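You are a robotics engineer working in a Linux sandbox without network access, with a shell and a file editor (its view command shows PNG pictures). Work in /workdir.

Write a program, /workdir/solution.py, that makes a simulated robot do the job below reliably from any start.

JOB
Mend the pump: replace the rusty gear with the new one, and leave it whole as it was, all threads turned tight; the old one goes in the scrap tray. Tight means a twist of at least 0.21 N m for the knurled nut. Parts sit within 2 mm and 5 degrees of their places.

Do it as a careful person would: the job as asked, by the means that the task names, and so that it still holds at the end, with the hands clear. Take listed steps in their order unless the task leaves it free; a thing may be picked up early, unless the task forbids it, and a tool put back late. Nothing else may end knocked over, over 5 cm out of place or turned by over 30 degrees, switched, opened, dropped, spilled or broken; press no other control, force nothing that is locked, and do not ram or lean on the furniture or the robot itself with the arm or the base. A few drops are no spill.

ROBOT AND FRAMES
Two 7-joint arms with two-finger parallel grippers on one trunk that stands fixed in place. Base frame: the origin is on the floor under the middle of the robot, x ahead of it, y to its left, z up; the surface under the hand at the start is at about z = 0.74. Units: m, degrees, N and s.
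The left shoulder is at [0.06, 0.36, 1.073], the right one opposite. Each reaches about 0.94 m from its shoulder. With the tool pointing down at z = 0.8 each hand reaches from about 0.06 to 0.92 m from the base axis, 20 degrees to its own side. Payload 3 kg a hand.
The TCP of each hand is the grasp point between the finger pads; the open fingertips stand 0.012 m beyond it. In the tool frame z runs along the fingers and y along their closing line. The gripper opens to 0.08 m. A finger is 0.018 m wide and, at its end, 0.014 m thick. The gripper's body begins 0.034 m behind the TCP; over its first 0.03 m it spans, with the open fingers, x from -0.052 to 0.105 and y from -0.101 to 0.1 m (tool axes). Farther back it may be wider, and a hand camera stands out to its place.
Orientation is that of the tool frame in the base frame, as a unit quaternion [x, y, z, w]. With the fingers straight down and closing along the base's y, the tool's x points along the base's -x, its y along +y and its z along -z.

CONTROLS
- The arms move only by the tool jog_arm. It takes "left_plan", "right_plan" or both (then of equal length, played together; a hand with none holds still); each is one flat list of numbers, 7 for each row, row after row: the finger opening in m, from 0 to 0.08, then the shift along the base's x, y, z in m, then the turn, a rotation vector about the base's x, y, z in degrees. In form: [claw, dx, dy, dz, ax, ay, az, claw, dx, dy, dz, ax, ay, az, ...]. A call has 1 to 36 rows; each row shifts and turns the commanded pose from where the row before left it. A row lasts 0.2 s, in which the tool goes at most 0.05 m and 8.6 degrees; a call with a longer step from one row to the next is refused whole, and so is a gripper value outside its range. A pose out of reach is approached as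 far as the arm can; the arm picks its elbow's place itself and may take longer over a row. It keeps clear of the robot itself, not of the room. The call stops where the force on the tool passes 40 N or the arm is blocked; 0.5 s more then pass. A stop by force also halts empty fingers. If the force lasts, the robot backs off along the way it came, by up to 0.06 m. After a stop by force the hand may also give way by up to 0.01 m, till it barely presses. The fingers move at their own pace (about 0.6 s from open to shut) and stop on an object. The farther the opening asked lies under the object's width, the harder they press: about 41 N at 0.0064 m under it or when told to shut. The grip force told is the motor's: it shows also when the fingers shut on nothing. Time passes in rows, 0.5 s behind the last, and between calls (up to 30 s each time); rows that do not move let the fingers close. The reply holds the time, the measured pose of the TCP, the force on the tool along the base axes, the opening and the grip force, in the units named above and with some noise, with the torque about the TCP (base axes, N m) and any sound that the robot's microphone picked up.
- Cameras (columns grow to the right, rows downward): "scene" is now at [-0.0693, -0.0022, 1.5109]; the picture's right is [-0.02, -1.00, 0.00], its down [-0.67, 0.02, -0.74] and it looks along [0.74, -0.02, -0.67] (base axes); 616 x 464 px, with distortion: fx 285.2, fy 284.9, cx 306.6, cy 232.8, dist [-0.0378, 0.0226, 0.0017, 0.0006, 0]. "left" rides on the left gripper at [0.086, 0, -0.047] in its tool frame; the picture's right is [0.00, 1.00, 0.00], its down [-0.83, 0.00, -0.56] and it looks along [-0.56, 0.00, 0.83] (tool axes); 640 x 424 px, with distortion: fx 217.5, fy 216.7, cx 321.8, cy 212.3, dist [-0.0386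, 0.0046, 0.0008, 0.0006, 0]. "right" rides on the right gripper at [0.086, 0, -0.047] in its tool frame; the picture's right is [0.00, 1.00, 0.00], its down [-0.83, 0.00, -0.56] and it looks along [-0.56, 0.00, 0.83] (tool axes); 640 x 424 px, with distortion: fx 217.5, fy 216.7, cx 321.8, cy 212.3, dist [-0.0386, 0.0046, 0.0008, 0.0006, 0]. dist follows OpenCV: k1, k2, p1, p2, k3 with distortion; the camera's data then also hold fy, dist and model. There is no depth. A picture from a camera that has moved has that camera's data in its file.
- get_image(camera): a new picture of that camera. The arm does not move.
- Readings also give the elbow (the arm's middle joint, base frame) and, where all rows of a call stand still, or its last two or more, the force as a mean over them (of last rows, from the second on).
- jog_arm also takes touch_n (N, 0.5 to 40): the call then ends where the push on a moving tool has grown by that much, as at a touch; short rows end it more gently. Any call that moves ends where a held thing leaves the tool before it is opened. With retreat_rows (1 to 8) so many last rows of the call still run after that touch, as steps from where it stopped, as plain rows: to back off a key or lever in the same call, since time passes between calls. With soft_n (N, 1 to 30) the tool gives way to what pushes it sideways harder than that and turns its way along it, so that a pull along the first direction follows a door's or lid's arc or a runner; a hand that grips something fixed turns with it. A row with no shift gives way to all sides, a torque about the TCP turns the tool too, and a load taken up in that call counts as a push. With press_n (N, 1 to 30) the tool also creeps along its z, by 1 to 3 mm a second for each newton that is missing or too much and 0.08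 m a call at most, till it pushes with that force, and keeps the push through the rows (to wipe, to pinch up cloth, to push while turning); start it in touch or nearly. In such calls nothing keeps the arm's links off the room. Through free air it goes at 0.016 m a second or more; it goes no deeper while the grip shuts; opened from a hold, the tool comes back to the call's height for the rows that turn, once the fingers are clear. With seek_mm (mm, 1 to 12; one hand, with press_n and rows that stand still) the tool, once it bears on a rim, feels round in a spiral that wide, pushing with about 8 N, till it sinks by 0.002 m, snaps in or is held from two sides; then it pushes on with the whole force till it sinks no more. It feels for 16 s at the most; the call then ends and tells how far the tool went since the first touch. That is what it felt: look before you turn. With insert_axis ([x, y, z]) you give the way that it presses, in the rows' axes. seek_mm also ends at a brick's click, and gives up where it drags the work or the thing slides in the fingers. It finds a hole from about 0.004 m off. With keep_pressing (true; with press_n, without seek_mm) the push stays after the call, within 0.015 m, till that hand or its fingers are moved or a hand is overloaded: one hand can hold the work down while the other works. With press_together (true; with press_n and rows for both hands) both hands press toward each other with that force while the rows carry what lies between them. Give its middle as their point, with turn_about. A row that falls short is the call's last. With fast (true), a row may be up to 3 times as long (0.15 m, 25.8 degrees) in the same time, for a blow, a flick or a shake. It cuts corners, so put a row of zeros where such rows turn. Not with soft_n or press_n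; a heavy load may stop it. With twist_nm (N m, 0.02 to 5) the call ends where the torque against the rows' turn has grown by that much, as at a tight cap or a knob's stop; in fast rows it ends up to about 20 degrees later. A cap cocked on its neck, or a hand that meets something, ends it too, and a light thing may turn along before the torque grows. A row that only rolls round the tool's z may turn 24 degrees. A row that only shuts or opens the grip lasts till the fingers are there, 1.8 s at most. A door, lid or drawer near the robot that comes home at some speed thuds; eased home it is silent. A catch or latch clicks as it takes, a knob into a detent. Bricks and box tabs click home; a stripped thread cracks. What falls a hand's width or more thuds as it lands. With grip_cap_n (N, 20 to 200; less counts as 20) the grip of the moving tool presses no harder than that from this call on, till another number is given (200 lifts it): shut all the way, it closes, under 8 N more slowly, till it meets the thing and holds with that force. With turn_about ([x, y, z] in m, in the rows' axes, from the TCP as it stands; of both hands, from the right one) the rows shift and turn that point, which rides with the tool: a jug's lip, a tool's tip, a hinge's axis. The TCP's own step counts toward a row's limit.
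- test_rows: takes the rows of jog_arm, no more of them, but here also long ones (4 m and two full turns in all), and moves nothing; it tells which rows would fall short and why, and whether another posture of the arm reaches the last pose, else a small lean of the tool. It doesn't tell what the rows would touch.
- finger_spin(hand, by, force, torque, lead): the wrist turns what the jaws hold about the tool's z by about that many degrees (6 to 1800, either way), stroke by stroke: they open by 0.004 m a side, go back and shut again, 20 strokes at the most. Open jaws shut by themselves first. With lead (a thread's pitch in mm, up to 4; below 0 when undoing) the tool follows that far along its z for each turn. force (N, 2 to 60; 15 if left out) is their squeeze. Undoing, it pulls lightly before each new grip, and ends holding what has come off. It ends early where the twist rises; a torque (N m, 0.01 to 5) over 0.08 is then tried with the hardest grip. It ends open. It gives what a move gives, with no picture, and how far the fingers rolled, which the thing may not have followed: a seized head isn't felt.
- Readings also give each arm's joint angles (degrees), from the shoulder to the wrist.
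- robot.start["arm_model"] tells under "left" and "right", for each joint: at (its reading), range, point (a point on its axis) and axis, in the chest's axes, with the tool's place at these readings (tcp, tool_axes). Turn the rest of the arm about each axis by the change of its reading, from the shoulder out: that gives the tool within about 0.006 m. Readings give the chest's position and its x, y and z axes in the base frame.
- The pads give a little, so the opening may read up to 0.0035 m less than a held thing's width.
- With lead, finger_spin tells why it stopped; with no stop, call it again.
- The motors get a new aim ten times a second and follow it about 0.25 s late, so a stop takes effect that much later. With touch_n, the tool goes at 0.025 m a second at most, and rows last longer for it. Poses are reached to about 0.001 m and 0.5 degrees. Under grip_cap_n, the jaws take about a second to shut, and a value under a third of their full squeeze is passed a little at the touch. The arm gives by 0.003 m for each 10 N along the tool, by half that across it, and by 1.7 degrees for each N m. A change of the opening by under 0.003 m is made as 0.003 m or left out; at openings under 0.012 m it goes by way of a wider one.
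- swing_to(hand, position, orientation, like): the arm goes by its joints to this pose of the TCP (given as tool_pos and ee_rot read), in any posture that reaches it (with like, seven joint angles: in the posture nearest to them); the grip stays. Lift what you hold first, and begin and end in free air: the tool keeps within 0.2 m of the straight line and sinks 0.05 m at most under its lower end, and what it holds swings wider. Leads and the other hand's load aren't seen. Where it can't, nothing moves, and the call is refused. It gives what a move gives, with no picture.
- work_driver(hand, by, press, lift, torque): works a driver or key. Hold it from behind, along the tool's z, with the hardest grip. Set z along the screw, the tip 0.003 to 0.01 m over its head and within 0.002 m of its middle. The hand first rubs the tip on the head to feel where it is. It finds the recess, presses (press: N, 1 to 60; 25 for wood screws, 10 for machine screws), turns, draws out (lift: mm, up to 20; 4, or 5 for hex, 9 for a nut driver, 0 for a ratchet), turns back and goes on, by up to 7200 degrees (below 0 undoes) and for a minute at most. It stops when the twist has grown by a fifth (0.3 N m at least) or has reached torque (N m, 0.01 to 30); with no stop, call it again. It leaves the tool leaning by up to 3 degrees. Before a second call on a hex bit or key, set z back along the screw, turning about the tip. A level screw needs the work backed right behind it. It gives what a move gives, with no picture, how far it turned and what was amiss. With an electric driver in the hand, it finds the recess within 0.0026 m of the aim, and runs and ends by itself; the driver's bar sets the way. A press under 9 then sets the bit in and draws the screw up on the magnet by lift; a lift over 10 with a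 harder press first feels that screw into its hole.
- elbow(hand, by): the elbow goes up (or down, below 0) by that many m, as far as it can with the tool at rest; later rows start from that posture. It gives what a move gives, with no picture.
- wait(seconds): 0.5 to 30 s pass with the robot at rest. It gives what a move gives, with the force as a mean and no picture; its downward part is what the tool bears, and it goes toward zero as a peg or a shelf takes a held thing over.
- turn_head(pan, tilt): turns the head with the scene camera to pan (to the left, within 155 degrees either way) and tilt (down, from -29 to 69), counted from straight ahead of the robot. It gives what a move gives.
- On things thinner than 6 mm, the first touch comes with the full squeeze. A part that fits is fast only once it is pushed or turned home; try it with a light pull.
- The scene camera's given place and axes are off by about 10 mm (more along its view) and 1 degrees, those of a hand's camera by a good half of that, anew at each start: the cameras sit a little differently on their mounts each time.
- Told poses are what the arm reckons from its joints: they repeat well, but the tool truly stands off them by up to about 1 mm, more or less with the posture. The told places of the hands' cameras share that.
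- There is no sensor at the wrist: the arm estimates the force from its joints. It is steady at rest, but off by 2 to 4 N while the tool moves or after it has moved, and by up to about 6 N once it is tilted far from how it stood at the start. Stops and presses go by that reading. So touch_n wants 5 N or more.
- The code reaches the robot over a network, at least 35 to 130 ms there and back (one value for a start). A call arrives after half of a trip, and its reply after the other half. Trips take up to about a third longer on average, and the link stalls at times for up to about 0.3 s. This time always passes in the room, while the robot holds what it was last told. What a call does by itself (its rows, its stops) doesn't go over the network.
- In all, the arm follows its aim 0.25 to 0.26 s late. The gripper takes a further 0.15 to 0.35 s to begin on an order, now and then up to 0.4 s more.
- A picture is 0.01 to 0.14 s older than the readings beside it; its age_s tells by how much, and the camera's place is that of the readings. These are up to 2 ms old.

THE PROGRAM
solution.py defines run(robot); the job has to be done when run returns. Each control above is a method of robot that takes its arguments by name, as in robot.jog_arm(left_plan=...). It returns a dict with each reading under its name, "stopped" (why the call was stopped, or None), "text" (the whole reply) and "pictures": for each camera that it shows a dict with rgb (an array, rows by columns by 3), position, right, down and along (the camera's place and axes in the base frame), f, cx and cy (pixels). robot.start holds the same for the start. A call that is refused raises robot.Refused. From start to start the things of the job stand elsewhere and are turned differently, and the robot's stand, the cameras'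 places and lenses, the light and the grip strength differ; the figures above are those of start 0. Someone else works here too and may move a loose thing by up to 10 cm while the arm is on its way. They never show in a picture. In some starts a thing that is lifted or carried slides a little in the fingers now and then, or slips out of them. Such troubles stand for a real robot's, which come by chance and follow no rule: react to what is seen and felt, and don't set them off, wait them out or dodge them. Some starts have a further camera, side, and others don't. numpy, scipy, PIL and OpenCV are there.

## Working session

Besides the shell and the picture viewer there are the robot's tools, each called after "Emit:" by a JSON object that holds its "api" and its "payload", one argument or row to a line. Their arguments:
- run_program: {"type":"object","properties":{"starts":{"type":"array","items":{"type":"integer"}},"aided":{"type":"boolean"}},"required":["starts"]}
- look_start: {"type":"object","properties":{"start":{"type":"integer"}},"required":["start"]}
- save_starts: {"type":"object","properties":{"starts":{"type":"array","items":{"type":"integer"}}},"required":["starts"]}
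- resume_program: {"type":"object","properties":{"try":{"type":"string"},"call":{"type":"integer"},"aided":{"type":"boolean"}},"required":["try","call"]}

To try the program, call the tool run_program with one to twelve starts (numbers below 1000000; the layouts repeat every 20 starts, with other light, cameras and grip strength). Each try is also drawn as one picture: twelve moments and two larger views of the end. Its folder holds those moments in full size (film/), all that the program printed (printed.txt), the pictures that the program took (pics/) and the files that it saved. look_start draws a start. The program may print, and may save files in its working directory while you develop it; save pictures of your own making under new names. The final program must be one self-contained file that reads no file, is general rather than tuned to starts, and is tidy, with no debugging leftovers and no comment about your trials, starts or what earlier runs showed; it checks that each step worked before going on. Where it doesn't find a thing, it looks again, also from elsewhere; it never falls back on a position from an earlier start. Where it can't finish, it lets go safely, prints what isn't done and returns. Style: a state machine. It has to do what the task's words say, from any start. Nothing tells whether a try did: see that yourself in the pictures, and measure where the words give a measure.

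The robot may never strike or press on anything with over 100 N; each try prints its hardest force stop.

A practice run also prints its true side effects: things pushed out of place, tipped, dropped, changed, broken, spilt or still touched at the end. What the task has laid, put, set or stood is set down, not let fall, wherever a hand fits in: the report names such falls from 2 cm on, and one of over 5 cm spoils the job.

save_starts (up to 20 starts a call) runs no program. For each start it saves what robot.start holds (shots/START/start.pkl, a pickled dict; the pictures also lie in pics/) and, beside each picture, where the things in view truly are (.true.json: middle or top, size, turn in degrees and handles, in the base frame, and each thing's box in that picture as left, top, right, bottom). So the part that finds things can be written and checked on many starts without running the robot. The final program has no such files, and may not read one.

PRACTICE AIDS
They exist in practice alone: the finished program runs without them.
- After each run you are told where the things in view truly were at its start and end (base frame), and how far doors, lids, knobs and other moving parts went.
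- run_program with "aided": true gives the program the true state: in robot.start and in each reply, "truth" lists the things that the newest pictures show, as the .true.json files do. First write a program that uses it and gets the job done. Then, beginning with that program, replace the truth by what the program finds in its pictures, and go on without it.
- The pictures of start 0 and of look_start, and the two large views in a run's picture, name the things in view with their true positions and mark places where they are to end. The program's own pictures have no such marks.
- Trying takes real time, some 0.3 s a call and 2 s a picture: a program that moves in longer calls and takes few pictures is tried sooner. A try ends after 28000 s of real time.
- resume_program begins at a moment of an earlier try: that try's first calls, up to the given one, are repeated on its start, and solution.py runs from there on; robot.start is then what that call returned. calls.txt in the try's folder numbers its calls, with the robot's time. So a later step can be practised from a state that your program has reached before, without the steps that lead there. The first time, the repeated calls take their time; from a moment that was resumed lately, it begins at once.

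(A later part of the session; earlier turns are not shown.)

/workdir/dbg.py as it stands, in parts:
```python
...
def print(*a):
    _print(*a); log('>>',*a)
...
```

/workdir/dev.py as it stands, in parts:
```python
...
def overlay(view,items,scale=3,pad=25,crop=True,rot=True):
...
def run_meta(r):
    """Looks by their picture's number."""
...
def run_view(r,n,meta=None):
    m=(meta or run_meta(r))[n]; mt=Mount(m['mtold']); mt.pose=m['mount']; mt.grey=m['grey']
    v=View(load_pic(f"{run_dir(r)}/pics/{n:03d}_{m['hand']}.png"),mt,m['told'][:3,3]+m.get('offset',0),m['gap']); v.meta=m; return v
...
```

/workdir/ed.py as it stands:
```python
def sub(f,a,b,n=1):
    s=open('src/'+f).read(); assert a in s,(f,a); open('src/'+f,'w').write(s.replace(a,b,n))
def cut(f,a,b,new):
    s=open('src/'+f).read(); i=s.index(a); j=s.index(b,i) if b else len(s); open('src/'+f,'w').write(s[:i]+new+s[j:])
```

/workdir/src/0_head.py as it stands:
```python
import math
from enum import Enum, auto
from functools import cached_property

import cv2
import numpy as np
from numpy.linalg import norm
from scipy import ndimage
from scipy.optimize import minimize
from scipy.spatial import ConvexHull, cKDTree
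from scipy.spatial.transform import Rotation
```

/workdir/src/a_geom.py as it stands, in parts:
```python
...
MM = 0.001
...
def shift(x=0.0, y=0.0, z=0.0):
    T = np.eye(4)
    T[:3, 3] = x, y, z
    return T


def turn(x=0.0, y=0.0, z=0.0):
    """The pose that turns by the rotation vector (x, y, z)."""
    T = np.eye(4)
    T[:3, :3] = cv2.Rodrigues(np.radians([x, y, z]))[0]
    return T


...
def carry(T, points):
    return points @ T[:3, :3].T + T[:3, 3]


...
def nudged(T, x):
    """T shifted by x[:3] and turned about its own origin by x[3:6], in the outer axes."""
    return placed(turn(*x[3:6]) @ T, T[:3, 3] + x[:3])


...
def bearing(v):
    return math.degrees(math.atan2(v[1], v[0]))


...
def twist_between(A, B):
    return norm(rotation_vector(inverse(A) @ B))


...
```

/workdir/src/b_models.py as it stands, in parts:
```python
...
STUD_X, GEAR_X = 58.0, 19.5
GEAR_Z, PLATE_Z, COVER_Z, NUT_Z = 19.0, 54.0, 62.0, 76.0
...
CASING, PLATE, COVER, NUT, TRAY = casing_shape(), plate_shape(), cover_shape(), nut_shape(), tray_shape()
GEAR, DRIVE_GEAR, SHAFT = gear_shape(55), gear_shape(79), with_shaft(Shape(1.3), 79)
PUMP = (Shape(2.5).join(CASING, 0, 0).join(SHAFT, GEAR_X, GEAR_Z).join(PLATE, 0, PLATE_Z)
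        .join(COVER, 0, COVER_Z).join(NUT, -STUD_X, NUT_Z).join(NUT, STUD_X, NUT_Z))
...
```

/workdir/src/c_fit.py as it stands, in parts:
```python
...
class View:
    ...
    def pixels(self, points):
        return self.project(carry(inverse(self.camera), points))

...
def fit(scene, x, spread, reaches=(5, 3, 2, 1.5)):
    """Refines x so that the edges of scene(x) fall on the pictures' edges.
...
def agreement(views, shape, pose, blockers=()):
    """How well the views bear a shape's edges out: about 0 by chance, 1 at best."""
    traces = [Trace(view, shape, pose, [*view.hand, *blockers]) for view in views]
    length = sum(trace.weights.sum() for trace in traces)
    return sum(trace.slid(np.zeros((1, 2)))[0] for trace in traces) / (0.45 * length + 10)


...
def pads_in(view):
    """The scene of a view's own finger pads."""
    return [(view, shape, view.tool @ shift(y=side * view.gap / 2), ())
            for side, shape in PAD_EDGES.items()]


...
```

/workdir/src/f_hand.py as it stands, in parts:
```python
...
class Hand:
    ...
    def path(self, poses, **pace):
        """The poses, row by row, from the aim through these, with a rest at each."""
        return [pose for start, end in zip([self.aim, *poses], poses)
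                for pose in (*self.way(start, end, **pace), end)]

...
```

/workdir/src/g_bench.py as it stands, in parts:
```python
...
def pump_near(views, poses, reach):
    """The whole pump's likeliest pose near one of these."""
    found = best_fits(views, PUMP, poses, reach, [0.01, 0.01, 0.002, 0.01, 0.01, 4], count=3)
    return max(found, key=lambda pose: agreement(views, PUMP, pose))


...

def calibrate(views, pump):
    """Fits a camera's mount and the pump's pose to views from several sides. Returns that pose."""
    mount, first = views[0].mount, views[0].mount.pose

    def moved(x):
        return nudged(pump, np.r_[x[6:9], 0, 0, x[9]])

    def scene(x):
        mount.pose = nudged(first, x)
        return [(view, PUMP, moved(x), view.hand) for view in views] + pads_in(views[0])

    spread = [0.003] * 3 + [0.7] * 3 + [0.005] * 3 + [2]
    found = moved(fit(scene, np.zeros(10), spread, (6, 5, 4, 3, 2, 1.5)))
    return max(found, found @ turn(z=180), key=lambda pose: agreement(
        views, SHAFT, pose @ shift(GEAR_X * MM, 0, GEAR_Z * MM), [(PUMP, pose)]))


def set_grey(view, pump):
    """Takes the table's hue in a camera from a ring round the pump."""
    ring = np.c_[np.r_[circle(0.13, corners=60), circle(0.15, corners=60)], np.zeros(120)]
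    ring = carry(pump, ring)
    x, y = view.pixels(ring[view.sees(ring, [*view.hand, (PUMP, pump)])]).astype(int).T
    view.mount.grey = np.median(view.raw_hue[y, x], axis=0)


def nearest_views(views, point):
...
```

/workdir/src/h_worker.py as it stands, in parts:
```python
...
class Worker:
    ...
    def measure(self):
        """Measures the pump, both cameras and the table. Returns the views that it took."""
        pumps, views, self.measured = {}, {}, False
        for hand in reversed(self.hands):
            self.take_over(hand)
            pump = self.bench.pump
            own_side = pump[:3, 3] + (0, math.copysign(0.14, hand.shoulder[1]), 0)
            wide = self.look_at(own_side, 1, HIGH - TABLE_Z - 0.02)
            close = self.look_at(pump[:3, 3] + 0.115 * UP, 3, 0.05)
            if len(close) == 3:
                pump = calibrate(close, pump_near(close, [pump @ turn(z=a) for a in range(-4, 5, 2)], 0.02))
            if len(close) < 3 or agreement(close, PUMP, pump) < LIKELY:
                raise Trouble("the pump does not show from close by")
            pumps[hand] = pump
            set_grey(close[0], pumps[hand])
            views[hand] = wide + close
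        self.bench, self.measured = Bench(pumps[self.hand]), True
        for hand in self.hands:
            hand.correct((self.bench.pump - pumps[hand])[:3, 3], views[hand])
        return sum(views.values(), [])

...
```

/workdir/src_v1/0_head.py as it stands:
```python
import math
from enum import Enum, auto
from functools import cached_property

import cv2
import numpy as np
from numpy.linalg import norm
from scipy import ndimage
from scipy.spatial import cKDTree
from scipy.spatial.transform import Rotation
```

View /tmp/v1.png

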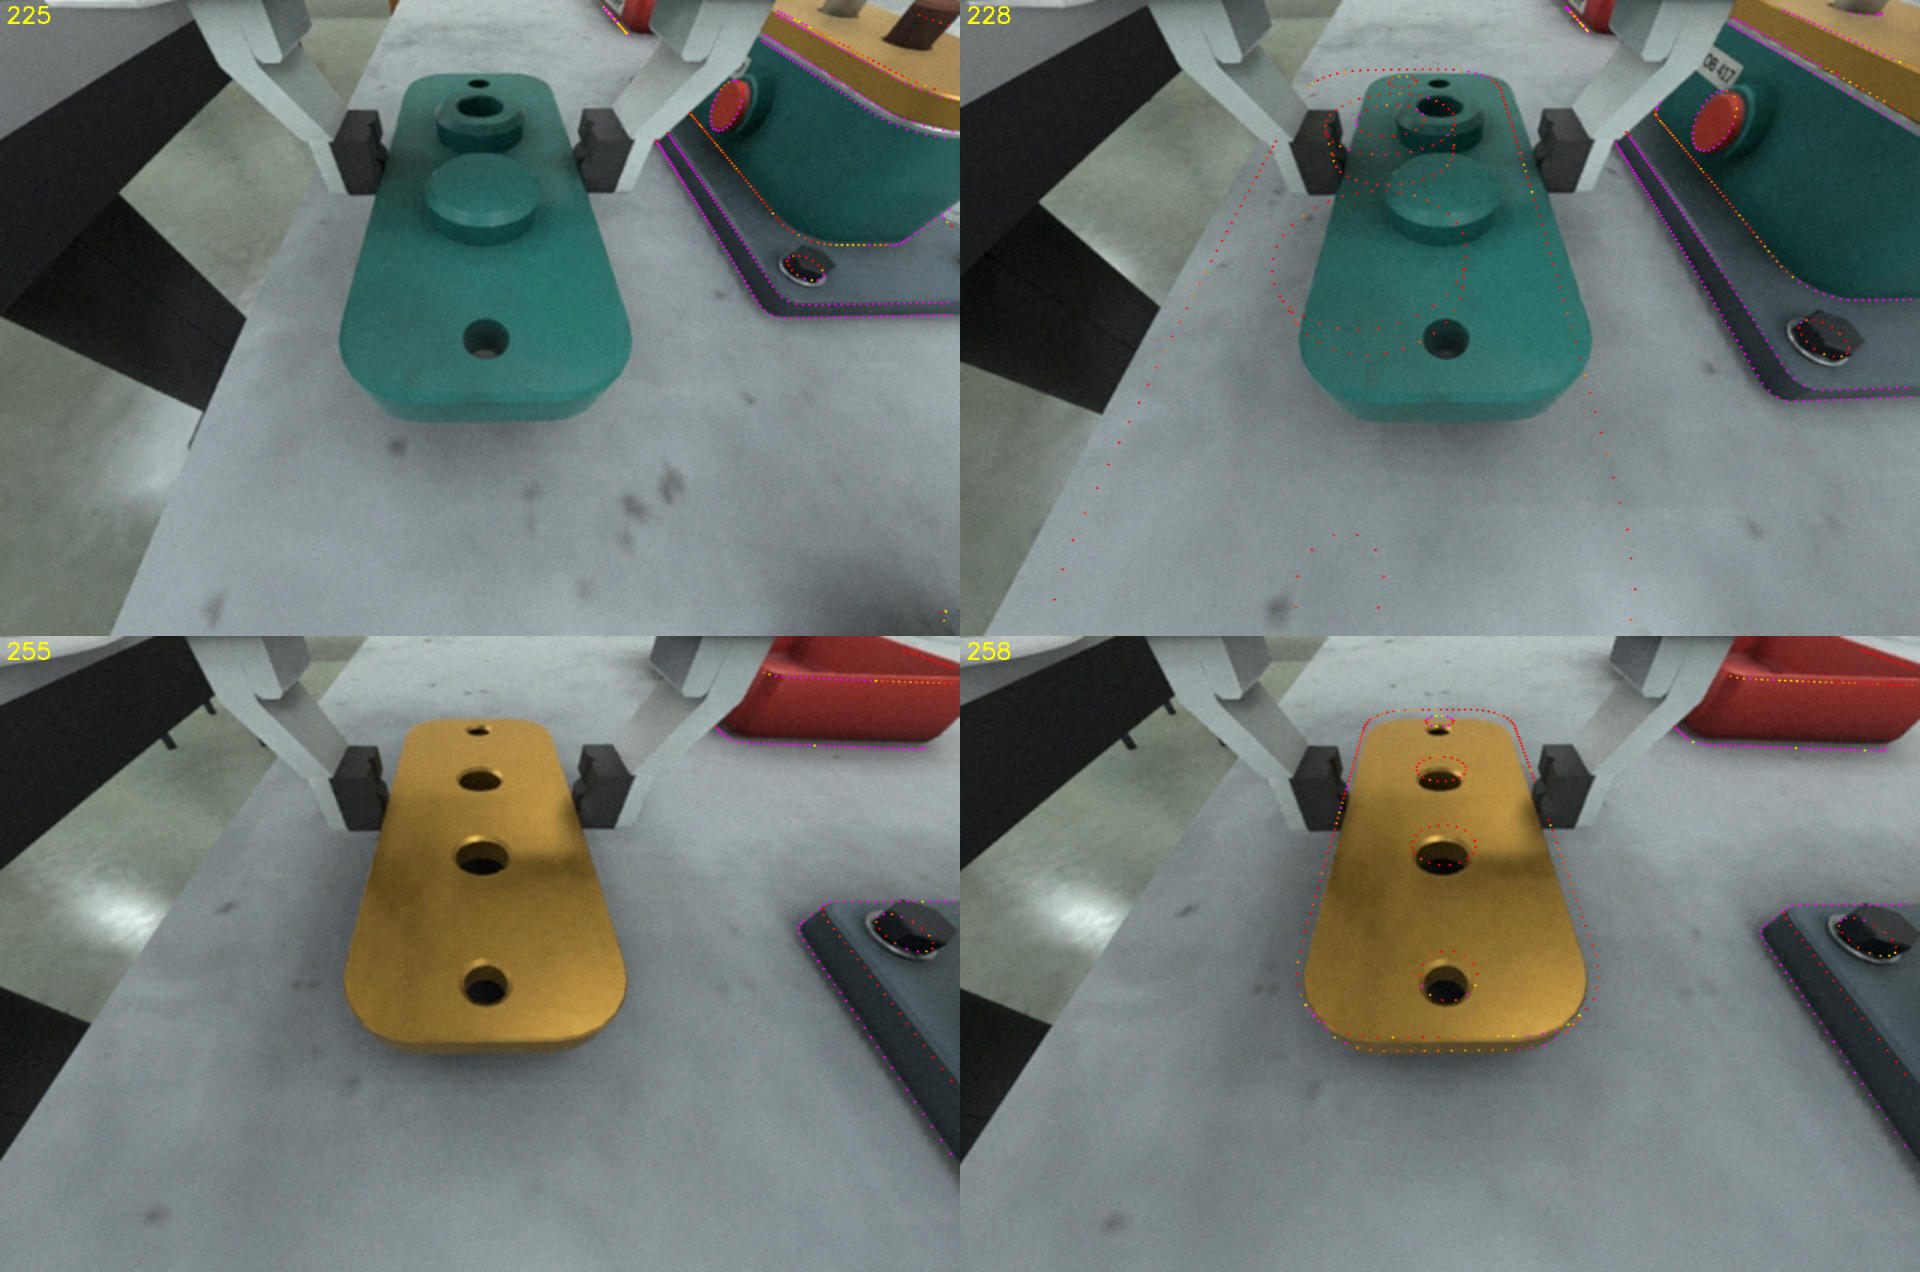

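View /tmp/v2.png

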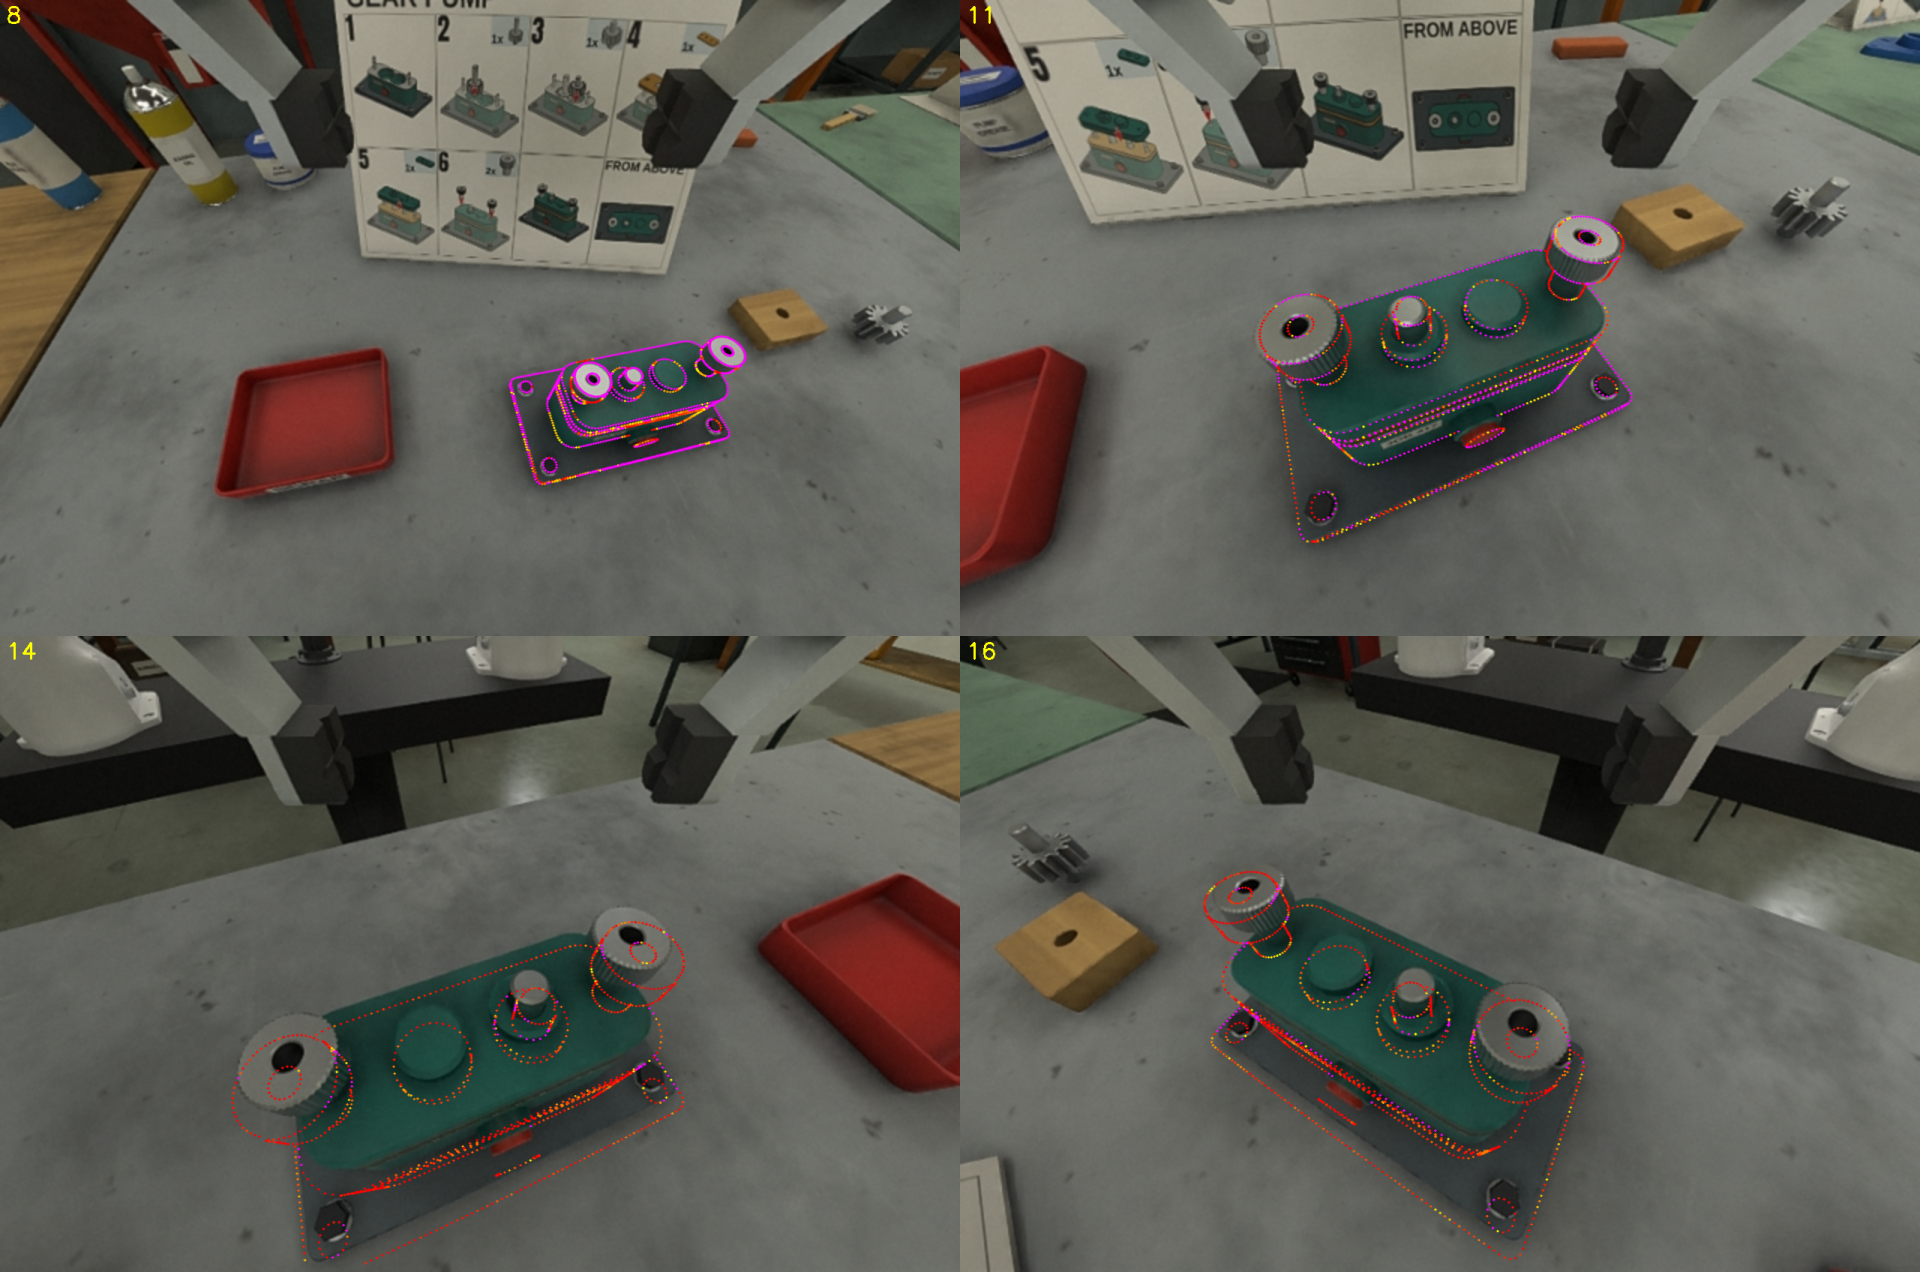

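```bash
cd /workdir && cat ed.py && python3 - <<'E'
from ed import *
sub('src/0_head.py','import minimize','import least_squares, minimize')
cut('src/g_bench.py','def calibrate(','def set_grey','''def calibrate(views, pump):
    """Fits a camera's mount and the pump's pose to views from several sides. Returns that pose."""
    mount, first = views[0].mount, views[0].mount.pose
    spread = np.array([0.003] * 3 + [0.7] * 3 + [0.005] * 3 + [2])

    def moved(x):
        mount.pose = nudged(first, x)
        return nudged(pump, np.r_[x[6:9], 0, 0, x[9]])

    def corners(poses):
        return np.ravel([view.pixels(carry(pose, PUMP.corners[::8])) for view, pose in zip(views, poses)])

    def scene(x):
        pose = moved(x)
        return [(view, PUMP, pose, view.hand) for view in views] + pads_in(views[0])

    shown = corners([pump_near([view], [pump @ turn(z=a) for a in range(-4, 5, 2)], 0.025) for view in views])
    rough = least_squares(lambda u: np.r_[(corners([moved(u * spread)] * len(views)) - shown) / 6, u],
                          np.zeros(10), loss="soft_l1").x * spread
    found = moved(fit(scene, rough, spread, (5, 4, 3, 2, 1.5)))
    return max(found, found @ turn(z=180), key=lambda pose: agreement(
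        views, SHAFT, pose @ shift(GEAR_X * MM, 0, GEAR_Z * MM), [(PUMP, pose)]))


''')
sub('src/h_worker.py','pump = calibrate(close, pump_near(close, [pump @ turn(z=a) for a in range(-4, 5, 2)], 0.02))','pump = calibrate(close, pump)')
E
cat > t_cal.py <<'E'
from dev import *
np.set_printoptions(precision=1,suppress=True,linewidth=190)
for d in sorted(glob.glob('runs/018*')+glob.glob('runs/015*')):
    r=os.path.basename(d); M=run_meta(r); ns=sorted(M)
    groups=[]
    for h in('left','right'):
        g=[n for n in ns if M[n]['hand']==h and M[n]['pump'] is not None and 0.88<M[n]['told'][2,3]<0.95][:3]
        V=[run_view(r,n,M) for n in g]
        for v in V: v.mount=V[0].mount
        t=time.time(); p=calibrate(V,M[g[0]]['pump']); 
        later=[M[n]['mount'] for n in ns if M[n]['hand']==h][-1]
        print(r,h,g,round(agreement(V,PUMP,p),2),p[:3,3]*1e3,round(bearing(p[:3,0]),1),(V[0].mount.pose-later)[:3,3]*1e3,round(twist_between(V[0].mount.pose,later),2),round(time.time()-t,1))
E
python3 t_cal.py
```

```text
def sub(f,a,b,n=1):
    s=open('src/'+f).read(); assert a in s,(f,a); open('src/'+f,'w').write(s.replace(a,b,n))
def cut(f,a,b,new):
    s=open('src/'+f).read(); i=s.index(a); j=s.index(b,i) if b else len(s); open('src/'+f,'w').write(s[:i]+new+s[j:])
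015_start3 left [11, 14, 16] 0.54 [ 630. -100.  740.] 90.0 [-0.1  0.5 -0.4] 0.33 0.5
015_start3 right [24, 27, 29] 0.52 [630.  -99.8 739.7] 89.8 [ 0. -0. -0.] 0.02 0.4
015_start4 left [11, 15, 18] 0.53 [ 679.9 -149.4  739.2] 90.3 [ 0.  -1.4  0.3] 0.68 0.4
015_start4 right [26, 29, 31] 0.57 [ 679.6 -149.9  739.7] 89.7 [ 0. -0.  0.] 0.0 0.4
015_start5 left [11, 14, 16] 0.63 [ 630.  -100.2  740.1] 89.6 [0.4 0.3 0.4] 0.32 0.4
015_start5 right [23, 26, 28] 0.59 [ 630.1 -100.2  739.9] 90.1 [ 0. -0.  0.] 0.0 0.4
015_start9 left [11, 13, 17] 0.55 [ 629.8 -199.5  738.9] 90.1 [0.1 0.1 0.4] 0.23 0.4
015_start9 right [24, 27, 29] 0.59 [ 629.9 -199.8  740. ] 89.9 [0. 0. 0.] 0.0 0.4
018_start0 left [11, 14, 16] 0.19 [731.7  -0.5 739.3] 90.5 [-1.8 -0.2  0.4] 0.64 0.4
018_start0 right [37, 40, 42] 0.56 [730.9  -1.  739.6] 89.5 [-0.  0. -0.] 0.0 0.4
018_start1 left [11, 14, 16] 0.58 [ 630.  -100.4  739.8] 89.9 [0. 0. 0.] 0.0 0.4
018_start1 right [24, 27, 29] 0.59 [630.  -99.9 739.8] 90.1 [ 0. -0.  0.] 0.0 0.4
018_start13 left [24, 27, 29] 0.44 [680.2  -0.2 740.2] 89.8 [-0. -0. -0.] 0.01 0.4
018_start13 right [11, 14, 16] 0.55 [680.4   0.8 739.3] 90.0 [0. 0. 0.] 0.0 0.4
018_start2 left [11, 14, 16] 0.57 [ 629.7 -100.   739.1] 89.6 [-0. -0. -0.] 0.01 0.4
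018_start2 right [24, 27, 29] 0.54 [630.  -99.2 740.1] 90.2 [0. 0. 0.] 0.0 0.4
018_start3 left [11, 14, 16] 0.54 [ 630.  -100.   740.1] 90.0 [-0.  0. -0.] 0.01 0.4
018_start3 right [24, 27, 29] 0.51 [630.1 -99.7 739.7] 90.2 [0. 0. 0.] 0.0 0.4
018_start7 left [11, 13, 17] 0.54 [ 730.  -100.7  740.2] 90.1 [ 0. -0.  0.] 0.0 0.4
018_start7 right [24, 27, 29] 0.65 [ 729.8 -100.   739.7] 89.9 [0. 0. 0.] 0.0 0.4Traceback (most recent call last):
  File "<stdin>", line 2, in <module>
  File "/workdir/ed.py", line 2, in sub
    s=open('src/'+f).read(); assert a in s,(f,a); open('src/'+f,'w').write(s.replace(a,b,n))
      ~~~~^^^^^^^^^^
FileNotFoundError: [Errno 2] No such file or directory: 'src/src/0_head.py'
```

```bash
cd /workdir && python3 - <<'E'
from ed import *
sub('0_head.py','import minimize','import least_squares, minimize')
cut('g_bench.py','def calibrate(','def set_grey','''def calibrate(views, pump):
    """Fits a camera's mount and the pump's pose to views from several sides. Returns that pose."""
    mount, first = views[0].mount, views[0].mount.pose
    spread = np.array([0.003] * 3 + [0.7] * 3 + [0.005] * 3 + [2])

    def moved(x):
        mount.pose = nudged(first, x)
        return nudged(pump, np.r_[x[6:9], 0, 0, x[9]])

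    def corners(poses):
        return np.ravel([view.pixels(carry(pose, PUMP.corners[::8])) for view, pose in zip(views, poses)])

    def scene(x):
        pose = moved(x)
        return [(view, PUMP, pose, view.hand) for view in views] + pads_in(views[0])

    shown = corners([pump_near([view], [pump @ turn(z=a) for a in range(-4, 5, 2)], 0.025) for view in views])
    rough = least_squares(lambda u: np.r_[(corners([moved(u * spread)] * len(views)) - shown) / 6, u],
                          np.zeros(10), loss="soft_l1").x * spread
    found = moved(fit(scene, rough, spread, (5, 4, 3, 2, 1.5)))
    return max(found, found @ turn(z=180), key=lambda pose: agreement(
        views, SHAFT, pose @ shift(GEAR_X * MM, 0, GEAR_Z * MM), [(PUMP, pose)]))


''')
sub('h_worker.py','pump = calibrate(close, pump_near(close, [pump @ turn(z=a) for a in range(-4, 5, 2)], 0.02))','pump = calibrate(close, pump)')
E
python3 t_cal.py
```

```text
015_start3 left [11, 14, 16] 0.54 [ 630. -100.  740.] 90.0 [-0.1  0.5 -0.4] 0.33 0.9
015_start3 right [24, 27, 29] 0.52 [630.  -99.8 739.7] 89.8 [ 0. -0. -0.] 0.02 0.9
015_start4 left [11, 15, 18] 0.53 [ 679.9 -149.4  739.2] 90.3 [ 0.  -1.4  0.3] 0.68 1.0
015_start4 right [26, 29, 31] 0.57 [ 679.6 -149.9  739.7] 89.7 [ 0. -0.  0.] 0.0 0.9
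015_start5 left [11, 14, 16] 0.63 [ 630.  -100.2  740.1] 89.6 [0.4 0.3 0.4] 0.32 0.8
015_start5 right [23, 26, 28] 0.59 [ 630.1 -100.2  739.9] 90.1 [ 0. -0.  0.] 0.0 0.8
015_start9 left [11, 13, 17] 0.55 [ 629.8 -199.5  738.9] 90.1 [0.1 0.1 0.4] 0.23 0.8
015_start9 right [24, 27, 29] 0.6 [ 629.9 -199.8  740. ] 89.9 [0. 0. 0.] 0.0 0.9
018_start0 left [11, 14, 16] 0.55 [729.6  -0.4 739.6] 89.9 [ 0.  -0.2 -0.2] 0.1 0.8
018_start0 right [37, 40, 42] 0.56 [730.9  -1.  739.6] 89.5 [-0.  0. -0.] 0.0 0.8
018_start1 left [11, 14, 16] 0.58 [ 630.  -100.4  739.8] 89.9 [0. 0. 0.] 0.0 0.8
018_start1 right [24, 27, 29] 0.59 [630.  -99.9 739.8] 90.1 [ 0. -0.  0.] 0.0 0.8
018_start13 left [24, 27, 29] 0.44 [680.2  -0.2 740.2] 89.8 [-0. -0. -0.] 0.01 0.9
018_start13 right [11, 14, 16] 0.55 [680.4   0.8 739.3] 90.0 [0. 0. 0.] 0.0 0.8
018_start2 left [11, 14, 16] 0.57 [ 629.7 -100.   739.1] 89.6 [-0. -0. -0.] 0.01 0.9
018_start2 right [24, 27, 29] 0.54 [630.  -99.2 740.1] 90.2 [0. 0. 0.] 0.0 0.9
018_start3 left [11, 14, 16] 0.54 [ 630.  -100.   740.1] 90.0 [-0.  0. -0.] 0.01 0.9
018_start3 right [24, 27, 29] 0.52 [630.1 -99.7 739.7] 90.2 [ 0. -0. -0.] 0.0 0.9
018_start7 left [11, 13, 17] 0.54 [ 730.  -100.7  740.2] 90.1 [ 0. -0.  0.] 0.0 1.0
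018_start7 right [24, 27, 29] 0.65 [ 729.8 -100.   739.7] 89.9 [0. 0. 0.] 0.0 1.0
```

```bash
cd /workdir && cat > t_tray.py <<'E'
from dev import *
r='018_start13'; M=run_meta(r); ims=[]
T=shift(0.73,0.3,0.74)@turn(z=90)
for n in (288,291,333,335):
    v=run_view(r,n,M); im=overlay(v,[(TRAY,T,v.hand)],scale=3,pad=20); print(n,agreement([v],TRAY,T))
    s=min(900/im.shape[1],600/im.shape[0]); im=cv2.resize(im,None,fx=s,fy=s,interpolation=cv2.INTER_AREA); o=np.zeros((600,900,3),np.uint8); o[:im.shape[0],:im.shape[1]]=im; ims.append(o)
cv2.imwrite('/tmp/v.png',np.vstack([np.hstack(ims[:2]),np.hstack(ims[2:])]))
print([t for t in M[288]['truth'] if 'scrap' in t['name']])
E
python3 t_tray.py
```

```text
288 0.48428807229825455
291 0.6102977380332366
333 0.46316120330595834
335 0.6036655790477344
[{'name': 'scrap', 'top': [0.73, 0.3, 0.744], 'size': [0.14, 0.11], 'yaw': -90.0}, {'name': 'scrap tray', 'centre': [0.73, 0.3, 0.755], 'size': [0.15, 0.12, 0.03], 'yaw': -90.0, 'tilt': 0, 'foot_top_z': [0.74, 0.77]}]
```

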